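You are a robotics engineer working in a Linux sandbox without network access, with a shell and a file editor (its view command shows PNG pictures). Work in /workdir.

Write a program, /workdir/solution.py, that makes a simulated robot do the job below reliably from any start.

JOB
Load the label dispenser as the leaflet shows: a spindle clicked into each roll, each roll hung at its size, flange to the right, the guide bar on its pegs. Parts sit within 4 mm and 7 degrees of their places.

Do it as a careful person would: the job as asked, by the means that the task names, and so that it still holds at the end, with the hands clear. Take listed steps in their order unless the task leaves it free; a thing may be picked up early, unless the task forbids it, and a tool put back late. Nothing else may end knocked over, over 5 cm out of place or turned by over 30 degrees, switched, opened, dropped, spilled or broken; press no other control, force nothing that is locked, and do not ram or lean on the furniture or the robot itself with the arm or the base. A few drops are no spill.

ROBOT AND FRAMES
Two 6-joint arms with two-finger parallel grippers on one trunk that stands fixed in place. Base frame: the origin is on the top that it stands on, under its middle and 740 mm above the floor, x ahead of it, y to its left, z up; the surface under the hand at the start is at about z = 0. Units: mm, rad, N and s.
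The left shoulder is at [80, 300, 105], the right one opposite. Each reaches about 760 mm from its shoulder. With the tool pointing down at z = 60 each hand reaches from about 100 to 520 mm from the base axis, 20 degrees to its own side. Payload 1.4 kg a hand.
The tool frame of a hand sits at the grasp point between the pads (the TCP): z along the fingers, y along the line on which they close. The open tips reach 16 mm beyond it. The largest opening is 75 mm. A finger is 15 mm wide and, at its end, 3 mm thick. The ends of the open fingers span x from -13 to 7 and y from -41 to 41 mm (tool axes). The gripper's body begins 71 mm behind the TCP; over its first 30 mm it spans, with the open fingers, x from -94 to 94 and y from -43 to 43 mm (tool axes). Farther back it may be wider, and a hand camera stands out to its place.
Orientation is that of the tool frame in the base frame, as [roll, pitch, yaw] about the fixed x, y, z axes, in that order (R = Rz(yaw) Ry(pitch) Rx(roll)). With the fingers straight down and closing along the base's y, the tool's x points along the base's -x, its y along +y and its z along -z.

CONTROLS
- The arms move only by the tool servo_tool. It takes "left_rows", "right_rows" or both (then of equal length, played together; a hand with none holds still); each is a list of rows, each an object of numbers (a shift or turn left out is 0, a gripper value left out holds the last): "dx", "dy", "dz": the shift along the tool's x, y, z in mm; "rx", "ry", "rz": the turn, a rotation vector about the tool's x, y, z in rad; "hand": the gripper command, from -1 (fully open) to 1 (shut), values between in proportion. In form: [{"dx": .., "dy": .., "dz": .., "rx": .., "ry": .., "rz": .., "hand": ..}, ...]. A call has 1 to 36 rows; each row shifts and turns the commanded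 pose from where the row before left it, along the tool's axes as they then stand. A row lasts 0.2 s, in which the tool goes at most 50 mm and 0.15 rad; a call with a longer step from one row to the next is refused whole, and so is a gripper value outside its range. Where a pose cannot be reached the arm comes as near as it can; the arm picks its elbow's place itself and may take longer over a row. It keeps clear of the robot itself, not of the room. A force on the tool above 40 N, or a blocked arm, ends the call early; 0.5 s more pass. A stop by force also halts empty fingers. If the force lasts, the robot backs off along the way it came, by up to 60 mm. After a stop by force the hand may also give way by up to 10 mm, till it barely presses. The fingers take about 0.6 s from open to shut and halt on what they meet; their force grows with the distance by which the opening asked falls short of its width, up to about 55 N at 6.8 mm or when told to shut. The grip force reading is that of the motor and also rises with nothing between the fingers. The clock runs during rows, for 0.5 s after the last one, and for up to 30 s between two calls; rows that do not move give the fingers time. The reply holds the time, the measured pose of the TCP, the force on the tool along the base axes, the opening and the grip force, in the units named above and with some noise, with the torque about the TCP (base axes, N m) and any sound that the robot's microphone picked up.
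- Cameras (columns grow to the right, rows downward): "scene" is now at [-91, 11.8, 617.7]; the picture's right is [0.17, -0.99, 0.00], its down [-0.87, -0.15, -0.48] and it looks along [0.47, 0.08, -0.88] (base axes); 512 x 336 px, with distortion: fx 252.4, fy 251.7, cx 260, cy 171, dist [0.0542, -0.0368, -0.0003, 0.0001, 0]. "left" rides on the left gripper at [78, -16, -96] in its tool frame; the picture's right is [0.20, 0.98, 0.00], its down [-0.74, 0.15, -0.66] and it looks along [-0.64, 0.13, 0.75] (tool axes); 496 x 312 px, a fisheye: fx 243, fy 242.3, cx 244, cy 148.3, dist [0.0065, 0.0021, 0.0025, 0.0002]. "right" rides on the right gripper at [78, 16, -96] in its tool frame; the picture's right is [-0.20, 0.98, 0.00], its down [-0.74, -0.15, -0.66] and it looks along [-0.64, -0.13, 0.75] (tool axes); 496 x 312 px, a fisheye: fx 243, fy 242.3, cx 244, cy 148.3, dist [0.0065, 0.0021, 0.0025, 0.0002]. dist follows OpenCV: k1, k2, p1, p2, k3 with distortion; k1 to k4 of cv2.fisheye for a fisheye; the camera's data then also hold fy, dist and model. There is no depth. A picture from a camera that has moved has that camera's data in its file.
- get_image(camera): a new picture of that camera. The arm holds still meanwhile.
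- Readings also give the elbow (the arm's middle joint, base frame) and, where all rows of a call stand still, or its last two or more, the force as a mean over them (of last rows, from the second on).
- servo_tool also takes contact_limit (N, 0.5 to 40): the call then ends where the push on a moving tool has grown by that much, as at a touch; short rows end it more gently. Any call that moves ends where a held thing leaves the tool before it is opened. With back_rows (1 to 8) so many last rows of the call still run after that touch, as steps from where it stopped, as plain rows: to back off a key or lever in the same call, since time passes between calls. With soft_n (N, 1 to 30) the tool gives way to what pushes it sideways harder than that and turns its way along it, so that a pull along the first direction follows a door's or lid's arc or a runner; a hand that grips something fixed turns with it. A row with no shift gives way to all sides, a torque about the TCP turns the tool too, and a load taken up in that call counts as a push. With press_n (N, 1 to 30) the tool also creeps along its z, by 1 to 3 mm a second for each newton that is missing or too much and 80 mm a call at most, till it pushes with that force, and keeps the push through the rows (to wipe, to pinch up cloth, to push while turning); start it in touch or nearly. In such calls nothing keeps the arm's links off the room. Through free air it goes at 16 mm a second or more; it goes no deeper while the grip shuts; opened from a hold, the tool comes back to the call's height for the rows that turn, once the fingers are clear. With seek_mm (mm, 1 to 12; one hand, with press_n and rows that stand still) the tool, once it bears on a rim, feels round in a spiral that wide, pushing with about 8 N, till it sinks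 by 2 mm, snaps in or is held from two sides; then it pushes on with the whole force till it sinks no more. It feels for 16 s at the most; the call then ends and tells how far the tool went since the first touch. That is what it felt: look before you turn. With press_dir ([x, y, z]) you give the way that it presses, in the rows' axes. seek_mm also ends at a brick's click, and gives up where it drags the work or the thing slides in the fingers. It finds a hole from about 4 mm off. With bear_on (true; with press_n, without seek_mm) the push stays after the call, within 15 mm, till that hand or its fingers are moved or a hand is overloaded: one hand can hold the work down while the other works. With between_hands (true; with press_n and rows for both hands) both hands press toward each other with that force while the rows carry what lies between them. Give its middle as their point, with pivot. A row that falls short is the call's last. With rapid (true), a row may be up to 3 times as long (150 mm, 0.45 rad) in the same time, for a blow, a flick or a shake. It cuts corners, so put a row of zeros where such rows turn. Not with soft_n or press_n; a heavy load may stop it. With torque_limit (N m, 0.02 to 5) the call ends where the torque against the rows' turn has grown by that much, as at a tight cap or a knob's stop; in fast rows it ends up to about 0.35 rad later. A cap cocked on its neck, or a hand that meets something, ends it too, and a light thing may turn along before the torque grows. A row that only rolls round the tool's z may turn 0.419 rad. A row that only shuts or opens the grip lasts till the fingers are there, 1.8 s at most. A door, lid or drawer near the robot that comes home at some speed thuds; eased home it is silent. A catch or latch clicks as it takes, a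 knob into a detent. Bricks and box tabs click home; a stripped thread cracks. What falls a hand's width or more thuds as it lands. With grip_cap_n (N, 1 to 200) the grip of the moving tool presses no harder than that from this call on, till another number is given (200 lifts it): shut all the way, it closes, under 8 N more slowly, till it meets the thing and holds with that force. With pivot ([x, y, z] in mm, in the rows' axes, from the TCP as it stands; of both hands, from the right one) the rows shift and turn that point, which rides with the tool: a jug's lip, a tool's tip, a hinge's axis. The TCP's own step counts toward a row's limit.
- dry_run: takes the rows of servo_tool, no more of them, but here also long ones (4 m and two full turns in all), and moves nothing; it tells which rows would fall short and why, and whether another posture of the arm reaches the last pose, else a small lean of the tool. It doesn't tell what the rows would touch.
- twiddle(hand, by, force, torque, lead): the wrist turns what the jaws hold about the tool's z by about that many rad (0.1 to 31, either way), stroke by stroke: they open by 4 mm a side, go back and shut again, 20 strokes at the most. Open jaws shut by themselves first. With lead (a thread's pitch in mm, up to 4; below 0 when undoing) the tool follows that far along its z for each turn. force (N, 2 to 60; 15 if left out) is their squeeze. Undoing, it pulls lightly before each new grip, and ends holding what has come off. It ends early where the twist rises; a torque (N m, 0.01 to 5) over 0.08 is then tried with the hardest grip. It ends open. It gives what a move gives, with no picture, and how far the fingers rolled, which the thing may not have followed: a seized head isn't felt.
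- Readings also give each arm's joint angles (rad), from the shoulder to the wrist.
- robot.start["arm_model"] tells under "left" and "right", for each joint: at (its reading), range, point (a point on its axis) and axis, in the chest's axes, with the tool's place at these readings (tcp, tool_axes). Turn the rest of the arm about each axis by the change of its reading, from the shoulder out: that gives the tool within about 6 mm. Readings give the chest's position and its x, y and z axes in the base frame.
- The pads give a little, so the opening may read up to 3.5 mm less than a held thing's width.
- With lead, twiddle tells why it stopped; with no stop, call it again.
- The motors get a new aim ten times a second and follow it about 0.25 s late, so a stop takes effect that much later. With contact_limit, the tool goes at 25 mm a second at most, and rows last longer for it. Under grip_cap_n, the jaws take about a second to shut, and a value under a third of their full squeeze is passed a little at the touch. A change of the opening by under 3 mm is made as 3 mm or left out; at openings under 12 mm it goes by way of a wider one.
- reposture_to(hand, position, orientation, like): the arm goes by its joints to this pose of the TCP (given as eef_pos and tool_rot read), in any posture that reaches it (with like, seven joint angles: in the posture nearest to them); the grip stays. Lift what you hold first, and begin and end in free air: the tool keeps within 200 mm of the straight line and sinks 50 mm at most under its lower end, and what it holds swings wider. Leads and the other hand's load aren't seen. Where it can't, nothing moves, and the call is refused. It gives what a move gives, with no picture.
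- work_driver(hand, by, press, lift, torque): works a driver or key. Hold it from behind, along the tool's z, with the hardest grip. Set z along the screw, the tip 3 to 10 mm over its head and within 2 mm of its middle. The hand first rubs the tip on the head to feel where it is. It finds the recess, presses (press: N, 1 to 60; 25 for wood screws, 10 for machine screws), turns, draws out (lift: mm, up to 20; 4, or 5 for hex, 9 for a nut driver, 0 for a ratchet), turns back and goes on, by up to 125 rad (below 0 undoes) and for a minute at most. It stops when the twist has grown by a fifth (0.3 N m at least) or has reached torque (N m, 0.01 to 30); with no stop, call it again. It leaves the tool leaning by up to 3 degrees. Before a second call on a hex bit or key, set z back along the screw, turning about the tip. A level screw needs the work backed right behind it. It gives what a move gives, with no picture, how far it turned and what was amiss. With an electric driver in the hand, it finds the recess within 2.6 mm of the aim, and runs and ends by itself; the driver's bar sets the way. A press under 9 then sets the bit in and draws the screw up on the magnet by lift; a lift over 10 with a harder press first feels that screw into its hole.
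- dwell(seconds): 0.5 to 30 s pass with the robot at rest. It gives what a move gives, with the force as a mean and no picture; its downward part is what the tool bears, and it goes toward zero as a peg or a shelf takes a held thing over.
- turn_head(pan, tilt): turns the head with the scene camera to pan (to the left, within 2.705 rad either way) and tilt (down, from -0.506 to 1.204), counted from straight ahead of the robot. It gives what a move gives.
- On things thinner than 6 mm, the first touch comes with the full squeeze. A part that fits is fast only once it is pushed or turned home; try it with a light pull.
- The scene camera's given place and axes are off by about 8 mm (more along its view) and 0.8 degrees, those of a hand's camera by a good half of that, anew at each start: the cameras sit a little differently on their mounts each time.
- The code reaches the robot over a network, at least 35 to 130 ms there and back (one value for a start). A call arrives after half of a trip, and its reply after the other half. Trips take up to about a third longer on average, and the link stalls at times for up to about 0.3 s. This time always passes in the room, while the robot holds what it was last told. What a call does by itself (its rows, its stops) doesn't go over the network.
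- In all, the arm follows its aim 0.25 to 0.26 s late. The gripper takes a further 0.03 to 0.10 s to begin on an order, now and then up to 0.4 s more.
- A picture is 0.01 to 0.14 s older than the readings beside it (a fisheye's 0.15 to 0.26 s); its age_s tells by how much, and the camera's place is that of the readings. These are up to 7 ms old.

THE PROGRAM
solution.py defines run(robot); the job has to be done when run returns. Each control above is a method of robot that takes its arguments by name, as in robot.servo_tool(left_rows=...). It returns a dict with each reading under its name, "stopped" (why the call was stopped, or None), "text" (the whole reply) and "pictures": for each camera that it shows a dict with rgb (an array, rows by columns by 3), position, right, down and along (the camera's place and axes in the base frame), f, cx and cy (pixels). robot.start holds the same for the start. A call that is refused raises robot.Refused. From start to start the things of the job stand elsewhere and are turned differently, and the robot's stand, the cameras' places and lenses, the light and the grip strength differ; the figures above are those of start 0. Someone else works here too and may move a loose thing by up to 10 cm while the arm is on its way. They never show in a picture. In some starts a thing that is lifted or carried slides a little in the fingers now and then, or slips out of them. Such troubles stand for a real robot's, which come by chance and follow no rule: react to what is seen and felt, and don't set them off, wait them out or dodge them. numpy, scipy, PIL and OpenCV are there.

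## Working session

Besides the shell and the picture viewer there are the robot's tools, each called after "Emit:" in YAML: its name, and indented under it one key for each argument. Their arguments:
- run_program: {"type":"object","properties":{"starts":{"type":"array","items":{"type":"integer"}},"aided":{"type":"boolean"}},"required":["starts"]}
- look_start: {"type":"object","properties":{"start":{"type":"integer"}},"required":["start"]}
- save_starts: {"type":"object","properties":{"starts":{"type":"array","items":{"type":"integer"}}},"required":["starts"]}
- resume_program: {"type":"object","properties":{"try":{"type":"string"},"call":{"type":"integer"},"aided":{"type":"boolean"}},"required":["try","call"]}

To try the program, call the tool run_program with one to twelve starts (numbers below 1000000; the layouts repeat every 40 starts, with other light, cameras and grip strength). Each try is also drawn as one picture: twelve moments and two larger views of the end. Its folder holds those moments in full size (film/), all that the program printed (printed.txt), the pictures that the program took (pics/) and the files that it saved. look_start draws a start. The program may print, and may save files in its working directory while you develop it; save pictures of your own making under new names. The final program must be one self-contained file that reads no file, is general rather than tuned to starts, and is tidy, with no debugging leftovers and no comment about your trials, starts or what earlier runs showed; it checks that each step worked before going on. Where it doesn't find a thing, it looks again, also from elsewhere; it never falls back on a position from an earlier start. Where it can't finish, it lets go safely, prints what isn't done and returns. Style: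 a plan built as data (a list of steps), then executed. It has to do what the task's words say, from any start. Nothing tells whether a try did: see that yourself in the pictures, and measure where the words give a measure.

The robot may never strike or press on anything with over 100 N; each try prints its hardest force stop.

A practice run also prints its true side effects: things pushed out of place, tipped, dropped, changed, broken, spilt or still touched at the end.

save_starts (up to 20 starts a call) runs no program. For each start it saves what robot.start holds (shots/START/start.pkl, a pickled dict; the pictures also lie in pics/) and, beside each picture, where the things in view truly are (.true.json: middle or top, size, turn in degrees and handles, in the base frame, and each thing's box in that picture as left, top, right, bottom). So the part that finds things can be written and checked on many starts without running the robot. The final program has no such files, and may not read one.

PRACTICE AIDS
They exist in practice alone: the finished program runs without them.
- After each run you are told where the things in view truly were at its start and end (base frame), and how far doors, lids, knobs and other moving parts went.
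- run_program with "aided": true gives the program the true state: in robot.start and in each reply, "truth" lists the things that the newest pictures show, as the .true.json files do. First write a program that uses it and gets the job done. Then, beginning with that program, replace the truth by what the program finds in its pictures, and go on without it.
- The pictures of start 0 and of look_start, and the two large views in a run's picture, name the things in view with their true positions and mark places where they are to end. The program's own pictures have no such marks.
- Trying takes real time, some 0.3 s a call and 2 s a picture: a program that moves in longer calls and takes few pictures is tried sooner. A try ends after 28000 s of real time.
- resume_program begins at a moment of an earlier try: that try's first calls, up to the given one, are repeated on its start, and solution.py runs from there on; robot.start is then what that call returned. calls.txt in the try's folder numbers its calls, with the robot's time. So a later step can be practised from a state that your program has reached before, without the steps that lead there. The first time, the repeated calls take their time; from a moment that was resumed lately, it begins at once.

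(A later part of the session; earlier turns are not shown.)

```bash
cd /workdir; ls runs | tail -5; ls runs/062_start317; wc -l runs/062_start317/trace.txt; cat runs/062_start317/trace.txt | cut -c1-220 | head -230
```

```text
058_start317
059_start317
060_start319
061_start319
062_start317
calls.txt
cell_1004.pkl
cell_1007.pkl
cell_1032.pkl
cell_1035.pkl
cell_1048.pkl
cell_1112.pkl
cell_1121.pkl
cell_1125.pkl
cell_1149.pkl
cell_1152.pkl
cell_1156.pkl
cell_1172.pkl
cell_1181.pkl
cell_1190.pkl
cell_1199.pkl
cell_1208.pkl
film
film.png
pics
printed.txt
shot_1004.pkl
shot_1007.pkl
shot_1012.pkl
shot_1021.pkl
shot_1031.pkl
shot_1035.pkl
shot_1039.pkl
shot_1048.pkl
shot_1051.pkl
shot_1057.pkl
shot_1109.pkl
shot_1112.pkl
shot_1116.pkl
shot_1125.pkl
shot_1129.pkl
shot_1139.pkl
shot_1148.pkl
shot_1152.pkl
shot_1156.pkl
shot_1158.pkl
shot_1172.pkl
shot_1175.pkl
shot_1181.pkl
shot_1184.pkl
shot_1190.pkl
shot_1193.pkl
shot_1199.pkl
shot_1202.pkl
shot_1208.pkl
shot_1211.pkl
shot_1217.pkl
solution.py
trace.txt
122 runs/062_start317/trace.txt
[918s c1004 p1004]   follow dispenser 0.63 [ 1.38  1.5  -0.29]
[918s c1004 p1004]   follow loading block 0.87 [-1.43 -0.44 -0.21]
[918s c1004 p1004]   follow spindle block 0.74 [-0.68  2.5   0.44]
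[918s c1004 p1004] == put the guide bar on its pegs
[925s c1007 p1007]   sight guide bar 0.86 [190.52   4.56  21.59] 0 err [ 1.5  9.6 -4.4] t10
[925s c1007 p1007] == put the guide bar on its pegs
[938s c1012 p1012]   sight guide bar 0.83 [193.61   5.39  19.66] 1 err [ 4.6 10.4 -6.3] t10
[945s c1017 p1012]   shut left 13.2
[950s c1021 p1021]   in hand 0.83 [-0.87  0.7  -3.37  0.07  3.1   1.05] err [ 5.2  9.8 -4.4] t10
[958s c1024 p1021]    lower [ 0.14 -0.25 18.  ] [ 0.4 -0.1  2. ]
[960s c1025 p1021]    lower [-0.23  0.19  9.74] [ 0.3 -0.5  2.2]
[961s c1026 p1021]    lower [ 0.82 -0.43  2.58] [ 1.  -0.8  1.6]
[963s c1027 p1021]    lower [2.72 0.08 1.28] [1.1 0.3 2.9]
[967s c1031 p1031]   clings? 0.89 0.6
[969s c1032 p1031] == put the guide bar on its pegs
[972s c1035 p1035]   sight guide bar 0.89 [371.12 271.01   6.43] 0 err [1.1 2.  0.4] t0
[972s c1035 p1035] == put the guide bar on its pegs
[972s c1035 p1035] guide bar take L w14z6t-30x-110 tilt30 c2.8
[978s c1039 p1039]   sight guide bar 0.86 [370.78 270.93   7.59] 1 err [0.8 1.9 1.6] t0
[985s c1044 p1039]   shut left 13.6
[991s c1048 p1048]   in hand 0.9 [-1.65  0.98 -1.8  -0.21 -0.18 -0.36] err [1.1 2.7 1.3] t1
[991s c1048 p1048] == put the guide bar on its pegs
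[991s c1048 p1048] guide bar put L w14z4t-30x-111 tilt30 c4.1
[998s c1051 p1051]   in hand 0.89 [-0.47 -0.55  1.36  0.23  1.41  0.39] err [-2.1 -0.2  1.6] t3
[998s c1051 p1051]   sight dispenser 0.79 [265.16 -45.4    0.14] 0 err [-1.3 -0.5  0.2] t0
[1004s c1057 p1057]   in hand 0.75 [-2.77  3.   -1.78 -0.82 -0.63 -1.08] err [ 4.1 -0.1  6.7] t1
[1004s c1057 p1057]   sight dispenser 0.74 [266.96 -44.57   0.81] 0 err [0.6 0.3 0.9] t0
[1014s c1066 p1057]       glide [[-0.7, 0.6, -0.2], [-0.8, 1.4, -1.0], [-0.7, 1.2, -1.1], [0.3, 0.7, -1.0], [-1.1, -0.2, -0.6], [-0.5, 1.1, -0.0], [-2.1, 1.3, -0.6], [-1.1, 1.6, -0.9], [-1.4, 0.4, -0.9]]
[1017s c1068 p1057]    lower [ 1.72 -2.88  7.61] [-1.7  0.9  3.3]
[1019s c1069 p1057]    lower [ 0.65 -3.74  7.18] [0.2 2.5 8.2]
[1020s c1070 p1057]    lower [ 1.53 -3.44  6.9 ] [-2.9  2.4 12.4]
[1020s c1070 p1057]    peck [0. 0. 0.] 6.9
[1028s c1075 p1057]    lower [ 0.84 -3.93  7.44] [-0.3  1.4  4.9]
[1029s c1076 p1057]    lower [ 2.21 -3.12  6.98] [-1.3  0.4  9.6]
[1030s c1077 p1057]    lower [ 1.24 -3.81  6.86] [-0.8  2.4 12.3]
[1030s c1077 p1057]    peck [ 0.03 -2.5   0.  ] 6.86
[1038s c1082 p1057]    lower [ 1.95 -4.09  7.65] [ 1.  -0.9  4.9]
[1039s c1083 p1057]    lower [ 3.03 -3.57  7.36] [ 2.2 -0.3 10.2]
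[1041s c1084 p1057]    lower [ 2.35 -3.96  6.85] [-0.4  2.2 10.7]
[1041s c1084 p1057]    peck [-0.03  2.5  -0.  ] 6.85
[1050s c1090 p1057]    lower [ 0.63 -1.14  7.77] [0.9 0.8 8.6]
[1051s c1091 p1057]    lower [ 1.61 -2.94  7.04] [ 0.3  1.2 12.5]
[1051s c1091 p1057]    peck [ 2.19 -1.22 -0.01] 7.04
[1060s c1097 p1057]    lower [ 1.84 -1.93  6.12] [-2.2  2.4  2.9]
[1062s c1098 p1057]    lower [ 1.44 -1.85  3.04] [-2.3  2.6  4.3]
[1063s c1099 p1057]    lower [ 0.23 -1.31 -1.73] [-0.5  0.2  3.2]
[1063s c1099 p1057]    peck [-2.19  1.22  0.01] -1.73
[1067s c1100 p1057]    swept (0, np.float64(0.031930045502931166)) [ 0.48 -1.14  9.89]
[1069s c1101 p1057]    swept (1.6, np.float64(1.0574753767695486)) [ 0.14 -1.56 10.36]
[1074s c1102 p1057]    swept (-1.6, np.float64(-1.4332407203073987)) [1.37 0.34 8.37]
[1078s c1103 p1057]    swept (1.6, np.float64(-0.8083644939050537)) [-0.26 -0.69  8.51]
[1081s c1105 p1057]    lower [ 0.88 -0.7   1.08] [-1.   0.6  3.2]
[1085s c1109 p1109]   clings? 0.78 0.72
[1089s c1112 p1112]   sight dispenser 0.7 [267.12 -45.18   0.92] 0 err [ 0.7 -0.1  1. ] t0
[1089s c1112 p1112]   sight guide bar 0.73 [222.17 -44.72  20.94] 1 err [ 1.2  0.3 -0.1] t0
[1089s c1112 p1112] == put the guide bar on its pegs
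[1089s c1112 p1112]   rake left 17.28 [202.45 -18.66  33.93] [ 25.  -43.3   0. ]
[1107s c1121 p1116] == put the guide bar on its pegs
[1118s c1125 p1125]   sight dispenser 0.48 [266.11 -43.63   0.89] 0 err [-0.3  1.1  0.9] t0
[1118s c1125 p1125]   sight guide bar 0.89 [223.6  -46.67  20.66] 0 err [ 0.6 -1.7 -9.3] t7
[1118s c1125 p1125] == put the guide bar on its pegs
[1128s c1129 p1129]   sight dispenser 0.72 [263.53 -44.52  -0.29] 0 err [-3.   0.3 -0.3] t0
[1128s c1129 p1129]   sight guide bar 0.89 [220.47 -44.49  19.07] 0 err [ -2.5   0.5 -10.9] t7
[1136s c1135 p1129]   shut right 13.6
[1141s c1139 p1139]   in hand 0.87 [-0.68 -1.4   0.69  1.63 -0.73 -0.43] err [-2.1  0.7 -2.2] t1
[1156s c1143 p1139]    lower [ 3.97  6.93 60.04] [-3.6 -3.7  3.6]
[1158s c1144 p1139]    lower [ 4.27  6.38 58.29] [-1.6 -1.9  5.4]
[1162s c1148 p1148]   clings? 0.3 0.3
[1164s c1149 p1148] == put the guide bar on its pegs
[1167s c1152 p1152]   sight dispenser 0.0 [264.6  -39.94   0.62] 0 err [-78.   85.1   0.6] t0
[1167s c1152 p1152]   sight guide bar 0.86 [361.17 -59.63   6.06] 0 err [  6.2  -5.6 -11.9] t0
[1167s c1152 p1152]   sight black roll 0.23 [274.47 -56.16  52.01] 90 err [-63.5  79.8   0. ] t90
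[1167s c1152 p1152]   sight blue roll 0.32 [ 265.79 -110.44   47.8 ] 91 err [-7.2 56.6 -4.2] t90
[1167s c1152 p1152] == put the guide bar on its pegs
[1167s c1152 p1152] guide bar take R w14z3t0x108 tilt0 c2.3
[1174s c1156 p1156]   sight guide bar 0.73 [355.39 -61.74   7.07] 0 err [  0.4  -7.7 -10.9] t0
[1174s c1156 p1156]   sight blue roll 0.28 [ 262.22 -117.38   51.66] 92 err [-10.8  49.6  -0.3] t90
[1174s c1156 p1156] == put the guide bar on its pegs
[1174s c1156 p1156] guide bar take R w14z3t0x108 tilt0 c1.5
[1177s c1158 p1158]   sight guide bar 0.74 [355.38 -61.4    7.61] 0 err [  0.4  -7.4 -10.4] t0
[1177s c1158 p1158]   sight blue roll 0.29 [ 262.11 -118.2    51.06] 91 err [-10.9  48.8  -0.9] t90
[1186s c1165 p1158]       glide [[-0.3, 0.3, -7.8], [0.4, -0.6, -7.4], [0.5, -0.7, -7.3], [0.1, 0.2, -7.3]]
[1186s c1165 p1158] TROUBLE the right hand is held back
[1197s c1172 p1172]   follow dispenser 0.0 [ 7.92 -0.43  0.11]
[1197s c1172 p1172]   follow loading block 0.87 [-1.57 -0.51 -0.08]
[1197s c1172 p1172]   follow spindle block 0.78 [-0.33 -0.66  0.48]
[1197s c1172 p1172]   sight guide bar 0.62 [362.01 -52.53   6.  ] 0 err [  7.    1.5 -12. ] t0
[1197s c1172 p1172] == put the guide bar on its pegs
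[1203s c1175 p1175]   sight dispenser 0.0 [260.25 -42.84  -0.09] 0 err [-82.4  81.6  -0.1] t0
[1203s c1175 p1175] TROUBLE the dispenser is not where it was
[1212s c1181 p1181]   follow dispenser 0.0 [ 9.35 -1.43  0.39]
[1212s c1181 p1181]   follow loading block 0.87 [-1.49 -0.53 -0.09]
[1212s c1181 p1181]   follow spindle block 0.78 [-0.35 -0.65  0.47]
[1212s c1181 p1181]   sight guide bar 0.62 [361.89 -52.23   5.97] 0 err [  6.9   1.8 -12. ] t0
[1212s c1181 p1181] == put the guide bar on its pegs
[1221s c1184 p1184]   sight dispenser 0.0 [257.37 -46.9   -0.42] 0 err [-84.9  78.3  -0.4] t0
[1221s c1184 p1184] TROUBLE the dispenser is not where it was
[1232s c1190 p1190]   follow dispenser 0.0 [ 7.97  1.03 -0.2 ]
[1232s c1190 p1190]   follow loading block 0.87 [-1.65 -0.51 -0.05]
[1232s c1190 p1190]   follow spindle block 0.78 [-0.38 -0.64  0.46]
[1232s c1190 p1190]   sight guide bar 0.61 [361.98 -52.3    6.  ] 0 err [  7.    1.7 -12. ] t0
[1232s c1190 p1190] == put the guide bar on its pegs
[1239s c1193 p1193]   sight dispenser 0.0 [263.86 -45.95  -0.02] 0 err [-78.9  79.3  -0.1] t0
[1239s c1193 p1193] TROUBLE the dispenser is not where it was
[1249s c1199 p1199]   follow dispenser 0.0 [ 9.65 -1.38  0.97]
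[1249s c1199 p1199]   follow loading block 0.87 [-1.5  -0.54 -0.07]
[1249s c1199 p1199]   follow spindle block 0.78 [-0.38 -0.62  0.46]
[1249s c1199 p1199]   sight guide bar 0.63 [362.03 -52.58   6.02] 0 err [  7.    1.4 -12. ] t0
[1249s c1199 p1199] == put the guide bar on its pegs
[1256s c1202 p1202]   sight dispenser 0.0 [259.18 -39.26  -0.42] 0 err [-83.1  85.6  -0.3] t0
[1256s c1202 p1202] TROUBLE the dispenser is not where it was
[1265s c1208 p1208]   follow dispenser 0.0 [ 9.91 -1.14  1.15]
[1265s c1208 p1208]   follow loading block 0.87 [-1.6  -0.5  -0.06]
[1265s c1208 p1208]   follow spindle block 0.78 [-0.38 -0.67  0.47]
[1265s c1208 p1208]   sight guide bar 0.61 [361.97 -52.28   5.97] 0 err [  7.    1.7 -12. ] t0
[1265s c1208 p1208] == put the guide bar on its pegs
[1273s c1211 p1211]   sight dispenser 0.0 [259.09 -49.94  -0.44] 0 err [-83.4  75.2  -0.4] t0
[1273s c1211 p1211] TROUBLE the dispenser is not where it was
[1284s c1217 p1217]   follow dispenser 0.0 [ 9.44 -1.59  0.92]
[1284s c1217 p1217]   follow loading block 0.87 [-1.57 -0.52 -0.07]
[1284s c1217 p1217]   follow spindle block 0.78 [-0.38 -0.66  0.47]
[1284s c1217 p1217]   sight guide bar 0.61 [361.94 -51.91   5.97] 0 err [  6.9   2.1 -12. ] t0
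```

```bash
cd /workdir; wc -l src/*.py; cat src/k_steps.py
```

```text
   203 src/a_geom.py
   218 src/b_vision.py
   103 src/c_things.py
   100 src/d_arm.py
   224 src/e_motion.py
   129 src/f_find.py
   382 src/g_cell.py
   118 src/h_calib.py
   191 src/i_grips.py
   313 src/j_skills.py
   254 src/k_steps.py
  2235 total
# ---------------------------------------------------------------- the steps of the job

HOLES = [shift(x, 0, BLOCK_HEIGHT + ROLL_HALF) for x in (0, -HOLE_PITCH, HOLE_PITCH)]
IN_ROLL = shift(0, 0, SEATED)
SLOTS = {colour: shift((k - 1) * SLOT_PITCH - 1.5, 0, SLOT_HEIGHT) @ turn(np.pi / 2 * EY)
         for k, colour in enumerate(SIZES)}


def press_stance(cell, T, *but):
    """How a hand best pushes straight down on the spindle of a roll that lies at T."""
    shape, room = TOPPED["white"], cell.room(*but)
    return best_of(stance(arm, shape, T, grip, grip.opening, room)
                   for arm in cell.arms.values() for grip in grips_of(shape))


def good_holes(cell):
    """The loading block's holes over which a spindle can be pressed home."""
    small = [thing for thing in cell.things if KINDS[thing.shape].allowed is LOOSE]
    return [hole for hole in HOLES if press_stance(cell, cell["loading block"].T @ hole, *small)]


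def is_seated(cell, colour):
    block, roll = cell["loading block"], cell[f"{colour} roll"]
    leeway = 8 if any(arm.load for arm in cell.arms.values()) else 3.5
    return has_spindle(cell, colour) or (block.near and roll.near and any(
        rests_at(cell, roll, block.T @ hole, leeway, 6, 8) for hole in good_holes(cell)))


def seat(cell, colour):
    """Lays the roll over a hole of the loading block, which leaves room for the spindle's stub."""
    block, roll = cell["loading block"], cell[f"{colour} roll"]
    if cell.confirm(block, roll):
        return
    holes = good_holes(cell)
    if not holes:
        raise Trouble("the loading block is out of reach")

    def nearest(hole):
        place = (block.T @ hole)[:2, 3]
        return min(((norm(thing.T[:2, 3] - place), thing) for thing in cell.lying(roll)
                    if KINDS[thing.shape].allowed is LOOSE), key=lambda pair: pair[0], default=(75, None))

    hole = max(holes, key=lambda hole: min(nearest(hole)[0], 75))
    room, neighbour = nearest(hole)
    if room > 60:
        advance(cell, roll, Goal(block, hole, 9))
    else:
        clear_away(cell, neighbour)


def has_spindle(cell, colour):
    return cell[f"{colour} roll"].shape is not ROLLS[colour]


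def insert(cell, colour):
    """Stands a spindle in the roll, flange up."""
    roll = cell[f"{colour} roll"]
    spindles = [thing for thing in cell.things if thing.shape is SPINDLE]
    spindle = min(spindles, key=lambda s: (not cell.holder(s), s.T is None, s.failures, s not in cell.subjects,
                                           0 if s.T is None else apart(s.T, roll.T)))
    advance(cell, spindle, Goal(roll, IN_ROLL, 39, 3))


def is_clicked(cell, colour):
    return cell[f"{colour} roll"].shape is LOADED[colour]


def click(cell, colour):
    """Presses the spindle home; where that cannot be done, takes it out again."""
    block, roll = cell["loading block"], cell[f"{colour} roll"]
    empty_hands(cell)
    cell.subjects = (roll,)
    if cell.confirm(block, roll):
        return
    step = press_stance(cell, roll.T, roll)
    if not step or not any(rests_at(cell, roll, block.T @ hole, 9, 7, 10) for hole in HOLES):
        return take_apart(cell, roll)
    if not take(cell, roll, step):
        return
    arm = step.arm
    if any(arm.press(force) for force in (18, 30, 30)):
        roll.shape = LOADED[colour]
    trace("  press", apply(inv(roll.T), arm.T[:3, 3]), arm.force)
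    let_go(cell, arm)
    arm.reset_aim()
    if roll.shape is TOPPED[colour]:
        raise Trouble("the spindle does not click")


def take_apart(cell, roll):
    spindle = Thing("spindle", SPINDLE, roll.T @ IN_ROLL @ shift(0, 0, 1))
    roll.shape, spindle.near = ROLLS[roll.shape.colour], True
    cell.things.append(spindle)
    clear_away(cell, spindle)


def is_hung(cell, colour):
    """This low and this straight between its walls, a roll can only hang with both stubs in their notches."""
    roll, slot = cell[f"{colour} roll"], cell["dispenser"].T @ SLOTS[colour]
    return roll.near and any(rests_at(cell, roll, shift(0, 0, -sag) @ slot, 6.5, 6, 14) for sag in (0, 6))


def hang(cell, colour):
    advance(cell, cell[f"{colour} roll"], Goal(cell["dispenser"], SLOTS[colour], 42))


def is_barred(cell, _):
    """Level, this low and in line with the pegs, the bar can only lie with them in its holes."""
    bar = cell["guide bar"]
    if not bar.near or cell.holder(bar):
        return False
    ends = apply(inv(cell["dispenser"].T @ ON_PEGS) @ bar.T, BAR_HOLES)
    return (np.abs(ends) < (PEG[0] + 15, 5, 7)).all()


def fit_bar(cell, _):
    """A bar that leans or is on its side is first laid flat: its slope cannot be seen well enough in the hand."""
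    bar = cell["guide bar"]
    holder, cell.subjects = cell.holder(bar), (bar,)
    if holder and holds_bar_on_side(holder):
        set_aside(cell, holder)
    elif not holder and bar.near and is_raised(bar):
        clear_away(cell, bar)
    else:
        advance(cell, bar, Goal(cell["dispenser"], ON_PEGS, 27))


def is_ready(cell, _):
    return cell.calibrated


def get_ready(cell, _):
    """Learns the room, and how arms and cameras err."""
    if not cell.fences:
        for arm in cell.arms.values():
            arm.move([HOME])
        cell.robot.turn_head(pan=HEAD[0], tilt=HEAD[1])
        cell.fences = fences(cell.look("scene"))
    calibrate(cell)
    cell.fences = []
    cell.fences, cell.calibrated = fences(cell.look("scene")), True
    cell.survey()


def is_checked(cell, _):
    return cell.checked


def rise_of_end(cell, seat):
    """How far the bar's end on this seat's x axis is above it: seen from the middle, it then reaches out farther."""
    dispenser, tip = cell["dispenser"], apply(seat, (BAR_END, 0, BAR_HALF))

    def from_middle(camera):
        x, y, z = apply(inv(dispenser.T), camera[:3, 3]) - tip
        return -x * np.sign(tip[0]) > 0.4 * z and y < 0.3 * z

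    view = cell.inspect(dispenser, (), tip, from_middle)
    seat = dispenser.T @ seat
    top = np.moveaxis(np.mgrid[90:150:0.5, -24:24, 0:1][..., 0], 0, -1) + BAR_HALF * EZ
    red = ndimage.uniform_filter1d(sample(view.like("red"), view.pixels(apply(seat, top))), 6).max(1) > 0
    reach, eye = top[red, 0, 0].max(initial=0), apply(inv(seat), view.T[:3, 3])
    trace("  end", reach, eye)
    if reach < BAR_END - 3:
        raise Trouble("an end of the guide bar is not to be seen")
    return (eye[2] - BAR_HALF) * (reach - BAR_END) / (reach - eye[0])


def gauge_bar(cell):
    """Notes it if an end of the bar rides on top of its peg, which a view of the other end does not show."""
    height = PEG_TOP - PEG[2]
    left, right = (height * (rise_of_end(cell, ON_PEGS @ turn(a * EZ)) > height / 2) for a in (np.pi, 0))
    if left or right:
        tipped = shift(0, 0, (left + right) / 2) @ turn((left - right) / (2 * PEG[0]) * EY)
        cell["guide bar"].T = cell["dispenser"].T @ ON_PEGS @ tipped


def check(cell, _):
    """Sees from close by that all is still in place, and takes the hands clear."""
    cell.survey()
    dispenser, parts = cell["dispenser"], [thing for thing in cell.things if thing.shape in (BAR, *LOADED.values())]
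    cell.subjects = (dispenser,)
    cell.inspect(dispenser, parts)
    for part in parts:
        cell.subjects = (part,)
        cell.confirm(part)
    if is_barred(cell, None):
        cell.subjects = (dispenser,)
        gauge_bar(cell)
    for arm in cell.arms.values():
        cell.park(arm)
    cell.checked = True


Step = namedtuple("Step", "text is_done do colour")
PLAN = [Step("look around", is_ready, get_ready, None),
        *(step for colour, size in SIZES.items() for step in (
            Step(f"lay roll {size} on the loading block", is_seated, seat, colour),
            Step(f"stand a spindle in roll {size}", has_spindle, insert, colour),
            Step(f"click the spindle into roll {size}", is_clicked, click, colour),
            Step(f"hang roll {size} at its size", is_hung, hang, colour))),
        Step("put the guide bar on its pegs", is_barred, fit_bar, None),
        Step("check the work, with the hands clear", is_checked, check, None)]
MOST_TURNS, MOST_TROUBLES = 150, 14


def recover(cell):
    """After a trouble: notes what the hands still hold, draws them back and looks afresh."""
    cell.rest()
    cell.tally()
    for thing in cell.subjects:
        thing.failures, thing.near = thing.failures + 1, False
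    for arm in cell.arms.values():
        arm.fumbles += 1
        if arm.load and not arm.holds(arm.grip):
            arm.load.T, arm.load.near, arm.load = None, False, None
        with suppress(Trouble, cell.robot.Refused):
            if arm.load and arm.T[2, 3] < 100:
                arm.glide(shift(0, 0, LIFT) @ arm.T)
            elif not arm.load and (arm.T[2, 3] < 100 or apart(arm.T, cell.other(arm).T) < 70):
                back_off(arm)
            arm.reset_aim()
    if cell.calibrated:
        cell.survey()


def execute(cell):
    """Always works on the first step of the plan that is not, or no longer, done; gives the steps left."""
    troubles = 0
    for _ in range(MOST_TURNS):
        step = next((step for step in PLAN if not step.is_done(cell, step.colour)), None)
        if step is None or troubles > MOST_TROUBLES:
            break
        trace(lambda: mark(cell, step))
        try:
            cell.checked = False
            step.do(cell, step.colour)
        except (Trouble, cell.robot.Refused) as trouble:
            print(f"{step.text}: {trouble}")
            trace("TROUBLE", trouble)
            troubles += 1
            with suppress(Trouble, cell.robot.Refused):
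                recover(cell)
    return [step for step in PLAN if not (cell.calibrated and step.is_done(cell, step.colour))]


def run(robot):
    cell = Cell(robot)
    left = execute(cell)
    with suppress(Trouble, robot.Refused):
        empty_hands(cell)
    for arm in cell.arms.values():
        with suppress(Trouble, robot.Refused):
            cell.park(arm)
    print("Not done: " + "; ".join(step.text for step in left) if left else "The dispenser is loaded.")
```

```bash
cd /workdir; cat src/j_skills.py
```

```text
# ---------------------------------------------------------------- taking, passing and putting

PECKS = np.array([(0, 0), (1, 0), (-1, 0), (0.5, 0.87), (-0.5, -0.87), (-0.5, 0.87), (0.5, -0.87),
                  (1.5, 0.87), (-1.5, -0.87), (-1.5, 0.87), (1.5, -0.87), (2, 0), (-2, 0), (0, 1.73), (0, -1.73)])


class Goal:
    """A pose on a base. The thing enters it from so far above, and may drop the last few mm into it."""

    def __init__(self, base, local, entry, drop=0.0):
        self.base, self.local, self.entry, self.drop = base, shift(0, 0, drop) @ local, entry - drop, drop

    def pose(self):
        return self.base.T @ self.local


def hover(cell, arm, T):
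    """Brings the tool to T, with the other arm out of the way."""
    cell.park(cell.other(arm))
    if differs(arm.T, T, 8, 4):
        cell.go(arm, arm.solve(T))


def back_off(arm):
    arm.glide(arm.T @ shift(0, 0, -BACK), pace=22)


def grasp(arm, thing, grip, T):
    """From behind T along the fingers to T; shuts them there."""
    arm.glide(T @ shift(0, 0, -26), 1.5, 20)
    arm.glide(T @ shift(0, 0, -10))
    arm.glide(T, 1.1)
    arm.send([{"hand": 1}, {}])
    trace("  shut", arm.side, arm.width)
    if not arm.holds(grip):
        arm.open_to(grip.opening)
        back_off(arm)
        raise thing.lost("is not between the fingers")
    arm.load, arm.grip, arm.fumbles = thing, copy.copy(grip), 0


def let_go(cell, arm):
    """Opens the fingers and draws them back; what clings to one of them is stripped off against what it was set on."""
    thing, T, arm.load = arm.load, arm.T, None
    arm.open_to(arm.grip.release)
    for push in (4, 6, 9):
        arm.glide(T @ shift(0, 0, -20))
        if not cell.clings(arm, thing, T @ arm.grip.T):
            break
        arm.glide(T, 1.1)
        arm.glide(shift(0, 0, -push) @ T, pace=4)
    arm.glide(T @ shift(0, 0, -BACK), pace=22)


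def take(cell, thing, way):
    """Grasps a resting thing in this way (a stance); tells whether it lay as planned for."""
    arm, planned = way.arm, thing.T
    arm.open_to(way.grip.opening)
    hover(cell, arm, way.T @ shift(0, 0, -BACK))
    cell.watch(arm, thing)
    T = thing.T @ inv(planned) @ way.T
    if differs(thing.T, planned, 5, 9) or arm.balks_at(T):
        return False
    grasp(arm, thing, way.grip, T)
    return True


def lift(cell, arm):
    arm.glide(shift(0, 0, 20) @ arm.T, pace=8)
    arm.glide(shift(0, 0, LIFT - 20) @ arm.T, pace=20)
    cell.measure(cell.look(arm.side), arm)


def pass_on(cell, thing, meeting):
    giver, taker = meeting.giver, cell.other(meeting.giver)
    cell.park(taker)
    cell.go(giver, meeting.posture)
    taker.open_to(meeting.taken.opening)
    planned, held = giver.T @ meeting.between, giver.grip.T
    cell.go(taker, taker.solve(planned @ shift(0, 0, -BACK)))
    cell.measure(cell.look(giver.side), giver)
    if differs(giver.grip.T, held, 7, 8):
        return
    view, start = cell.unhidden(cell.look(taker.side), thing), giver.T @ giver.grip.T
    seen = max((pin_down(view, thing.shape, T, spread(3, 1.5), False, HELD)
                for T in (start, match(view, thing.shape, start, 10, False)[2])), key=lambda s: s.score)
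    T = aligned(thing.shape, seen.T, planned @ meeting.taken.T) @ inv(meeting.taken.T)
    trace("  pass", seen.score, gap(seen.T, start) * [1, 1, 1, 57, 57, 57], gap(T, planned) * [1, 1, 1, 57, 57, 57])
    if seen.score < 0.48 or differs(T, planned, 15, 12):
        raise Trouble(f"the {thing.name} is not held out as planned")
    grasp(taker, thing, meeting.taken, T)
    giver.load = None
    giver.open_to(giver.grip.release)
    back_off(giver)
    cell.measure(cell.look(taker.side), taker)
    cell.park(giver)


def lower(arm, T):
    """Down to T in short steps; gives the height that is left where the thing meets something first."""
    left, stalls = arm.T[2, 3] - T[2, 3], 0
    while left > 1.3 and stalls < 2:
        arm.glide(shift(0, 0, max(left - 8, -0.5)) @ T, pace=6)
        before, left = left, arm.T[2, 3] - T[2, 3]
        stalls = stalls + 1 if before - left < 0.25 * min(before, 8) else 0
        trace("   lower", gap(arm.T, T)[:3], arm.force)
    return left


def feel_in(arm, T, asides, lift=4.0):
    """Down to T; while the thing bears on a rim, lifts it and tries a little aside. Gives the height left and where."""
    left = 0.0
    for aside in asides:
        if left:
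            arm.glide(pose(None, aside + (left + lift) * EZ) @ T, 0.7, 6)
        left = lower(arm, pose(None, aside) @ T)
        trace("   peck", aside, left)
        if left < 3:
            break
    return left, aside


def drop_in(arm, T):
    """Lifts so little between tries that a spindle stays in its roll and takes it along to the block's hole."""
    return feel_in(arm, T, 3.5 * PECKS[[0, *range(7)]] @ np.eye(2, 3), 1.0)[0]


def slot_in(arm, T):
    """Lowers a roll between its walls, then with its plain face close by one, so that the flange passes the other."""
    axis, above = (T @ arm.grip.T)[:3, 2], None
    for height, asides in ((33, (1, 3, -1)), (20, (-1.7, 0.5, -3)), (0, (0,))):
        if above:
            arm.glide(pose(None, above * EZ + asides[0] * axis) @ T, pace=6)
        left, above = feel_in(arm, shift(0, 0, height) @ T, np.outer(asides, axis))[0], height
        if left > 3:
            break
    return left + height


def thread(arm, T):
    """Puts the bar's hole between the fingers on its peg, then sweeps the far end over the other till it is caught."""
    end = np.sign(inv(arm.grip.T)[0, 3])
    hole = T @ arm.grip.T @ shift(end * PEG[0], 0, -6)

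    def tipped(height, rise, swing=0.0):
        return shift(0, 0, height) @ hole @ turn(swing * DEG * EZ) @ turn(end * rise * DEG * EY) @ inv(hole) @ T

    arm.glide(tipped(23, 2), 0.7)
    left, aside = feel_in(arm, tipped(9, 2), 2.5 * PECKS @ hole[:3, :2].T)
    if left > 3:
        return left + 9
    hole, T, swings = pose(None, aside) @ hole, pose(None, aside) @ T, []
    for swing, rise in ((0, 0), (1.6, 0), (-1.6, 0), (1.6, 0), (-2.4, -2), (2.4, -2), (-2, -2), (2, -2)):
        arm.move([arm.solve(tipped(9, rise, swing))], pace=2)
        swings.append((swing, gap(arm.T, T)[5] / DEG))
        trace("   swept", swings[-1], gap(arm.T, T)[:3])
        if len(swings) > 2:
            told, done = np.abs(np.subtract(*swings[-2:]))
            if told - done > 1.5:
                arm.glide(tipped(9, rise))
                return lower(arm, tipped(0, rise))
    return 18


def put(cell, thing, goal, ending):
    """Sets the held thing down at its goal, still in the grip; tells whether all stood as planned for."""
    arm, above = ending.arm, shift(0, 0, LIFT) @ ending.T
    hover(cell, arm, above)
    if cell.hides(cell.watch(arm, goal.base), goal.base):
        cell.peer(arm, goal.base.T[:3, 3], 190)
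        cell.watch(arm, goal.base)
        hover(cell, arm, above)
    for looks in range(4):
        T = aligned(thing.shape, goal.pose(), arm.T @ arm.grip.T) @ inv(arm.grip.T)
        if differs(T, ending.T, 6, 5) or (not looks and arm.balks_at(T)):
            return False
        if goal.entry < 20 or looks == 3 or (looks and norm(gap(T, arm.T)[:2]) < 1.8):
            break
        arm.glide(shift(0, 0, goal.entry + 3) @ T, 1.2)
        cell.watch(arm, goal.base)
    arm.glide(shift(0, 0, goal.entry) @ T, 0.7)
    left = (thread if thing.shape is BAR else slot_in if thing.shape in LOADED.values() else drop_in)(arm, T)
    if left > 3:
        arm.glide(shift(0, 0, LIFT) @ T)
        raise Trouble(f"the {thing.name} stops {left:.0f} mm above its place")
    thing.T, thing.near = shift(0, 0, -goal.drop) @ goal.pose(), True
    return True


def holds_bar_on_side(arm):
    """The bar is wider than it is high."""
    return arm.load.shape is BAR and arm.width < 2 * BAR_HALF


def ways_to_lay(arm):
    """Turns and heights of the tool that bring what it holds lowest; a bar on its side is leant so that it topples."""
    shape, grip = arm.load.shape, arm.grip
    if holds_bar_on_side(arm):
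        rests, turns = [turn(roll * DEG * EX) for roll in (-55, 55)], []
    else:
        rests, turns = [turn(tilt * DEG * EY) for tilt, _ in RESTS[shape]], list(TURNS)
    turns += [(spin @ rest @ twist @ inv(grip.T))[:3, :3]
              for spin in SPINS for rest in rests for twist in spins_of(shape, 6)]
    turns = np.array([R for R in turns if R[2, 2] < -0.39])
    parts = [(apply(T, limb.points), limb.room + 5) for limb, T in hand_limbs(arm.side, np.eye(4), grip.release)]
    parts.append((apply(grip.T, shape.corners), 2))
    heights = np.max([room - (turns[:, 2] @ points.T).min(1) for points, room in parts], axis=0)
    return [(turns[k], heights[k]) for k in np.argsort(heights + turns[:, 2] @ grip.T[:3, 3])[:60]]


def set_aside(cell, arm):
    """Lays what the hand holds on a free spot of the desk, as low as it goes."""
    thing, grip, ways = arm.load, arm.grip, ways_to_lay(arm)
    places = sorted(itertools.product(range(150, 460, 30), range(-450, 460, 30)),
                    key=lambda p: 0.3 * norm(p - arm.T[:2, 3]) + abs(norm(p - BASES[arm.side][:2]) - 300))
    room, others = cell.room(thing), Room([POST, *STAND, *cell.fences, *cell.solids(thing)])
    for (margin, fall), (R, height), place in itertools.product(((30, 0), (10, 0), (10, 15), (3, 40)), ways, places):
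        T = pose(R, (*(place - R[:2] @ grip.T[:3, 3]), height + fall))
        postures = arm.solve(np.array([T, shift(0, 0, LIFT) @ T, T @ shift(0, 0, -BACK)]))
        if (arm.leeway(postures).min() > 0.05
                and others.clearance([(limb, T @ at) for limb, at in arm.burden()], margin + 1, margin) > margin
                and all(arm.clearance(q, room, grip.release, (), 4, 3) > 3 for q in postures)):
            hover(cell, arm, shift(0, 0, LIFT) @ T)
            arm.glide(shift(0, 0, 25) @ T)
            lower(arm, T)
            thing.T, thing.near = arm.T @ grip.T, False
            return let_go(cell, arm)
    raise Trouble(f"there is no room to lay the {thing.name} down")


def empty_hands(cell, but=None):
    """Lays down all but one thing, and that too if its grip has brought troubles."""
    for arm in cell.arms.values():
        if arm.load and (arm.load is not but or arm.fumbles > 1):
            set_aside(cell, arm)


def strokes(thing, room):
    """Where fingertips set down behind the thing, and the free stroke from there; those that lead into the open first."""
    middle, found = thing.T[:3, 3], []
    for way, length in itertools.product(map(heading, around(12)), (80, 50)):
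        behind = 215 - min(solid.entry(middle - 200 * way, way[None])[0] for solid in thing.solids())
        passed = [limb for d in range(20, length, 10) for limb in carried(thing.shape, pose(None, d * way) @ thing.T)]
        if 0 < behind < 50 and room.clearance(passed, 0, -3) > -3:
            nearest = min(norm((middle + length * way - base)[:2]) for base in BASES.values())
            merit = min(norm((middle + length * way)[:2]), nearest, 600 - nearest) - behind
            found.append((merit, middle - behind * way - 2 * EZ, length * way))
    return [stroke[1:] for stroke in sorted(found, key=lambda stroke: -stroke[0])]


def rake(cell, thing):
    """With shut fingers, draws a thing that no grip can get at out into the open."""
    room, own, options = Room([POST, *STAND, *cell.fences, *cell.solids(thing)]), Room(thing.solids()), []
    for (rank, (start, stroke)), arm in itertools.product(enumerate(strokes(thing, room)[:3]), cell.arms.values()):
        for T in poses_with(np.array([1, 0, 16]), start)[TURNS[:, 2, 2] < -0.92]:
            postures = arm.solve(np.array([T, shift(0, 0, LIFT) @ T, pose(None, stroke) @ T]))
            if (arm.leeway(postures).min() > 0.1 and own.clearance(hand_limbs(arm.side, T, 0), 5, 4) > 4
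                    and all(norm(gap(T, balk) * (1, 1, 1, 60, 60, 60)) > 25 for balk in arm.balks)):
                free = min(arm.clearance(q, room, 0, (), 30, 3) for q in postures)
                if free > 3:
                    options.append((free - 20 * T[2, 2] - 3 * rank, arm, T, stroke))
    if not options:
        thing.near = False
        raise thing.lost("seems to lie where no hand gets at it")
    _, arm, T, stroke = max(options, key=lambda option: option[0])
    trace("  rake", arm.side, _, T[:3, 3], stroke)
    arm.open_to(0)
    hover(cell, arm, shift(0, 0, LIFT) @ T)
    if cell.vanished(cell.look(arm.side), thing):
        raise thing.lost("is not where it was")
    if not arm.balks_at(T):
        arm.glide(shift(0, 0, 20) @ T, 1.5)
        arm.glide(T, 1.1)
        arm.glide(pose(None, stroke) @ T, pace=6)
        thing.T, thing.near = pose(None, stroke - 10 * unit(stroke)) @ thing.T, False
        arm.glide(pose(None, LIFT * EZ - 8 * unit(stroke)) @ arm.T)


def clear_away(cell, thing):
    """Moves a thing that is in the way, or that lies badly for its goal, to a free spot."""
    empty_hands(cell)
    if not cell.confirm(thing):
        takes = ways_to_take(cell, thing)
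        if not takes:
            rake(cell, thing)
        elif take(cell, thing, takes[0]):
            lift(cell, takes[0].arm)
            set_aside(cell, takes[0].arm)


def advance(cell, thing, goal):
    """Does the next part of getting the thing to its goal: a look, a grasp, a pass or the setting down."""
    empty_hands(cell, thing)
    cell.subjects = thing, goal.base
    if cell.confirm(goal.base, thing):
        return
    step = Planner(cell, thing, goal).next_step()
    trace(thing.name, lambda: say(cell, thing, step))
    if step is None:
        clear_away(cell, thing)
    elif isinstance(step, Meeting):
        pass_on(cell, thing, step)
    elif not cell.holder(thing):
        if take(cell, thing, step):
            lift(cell, step.arm)
    elif put(cell, thing, goal, step):
        let_go(cell, step.arm)
        cell.tally()
        cell.subjects = (thing if thing in cell.things else goal.base,)
        with suppress(Trouble):
            cell.watch(step.arm, *cell.subjects)
```

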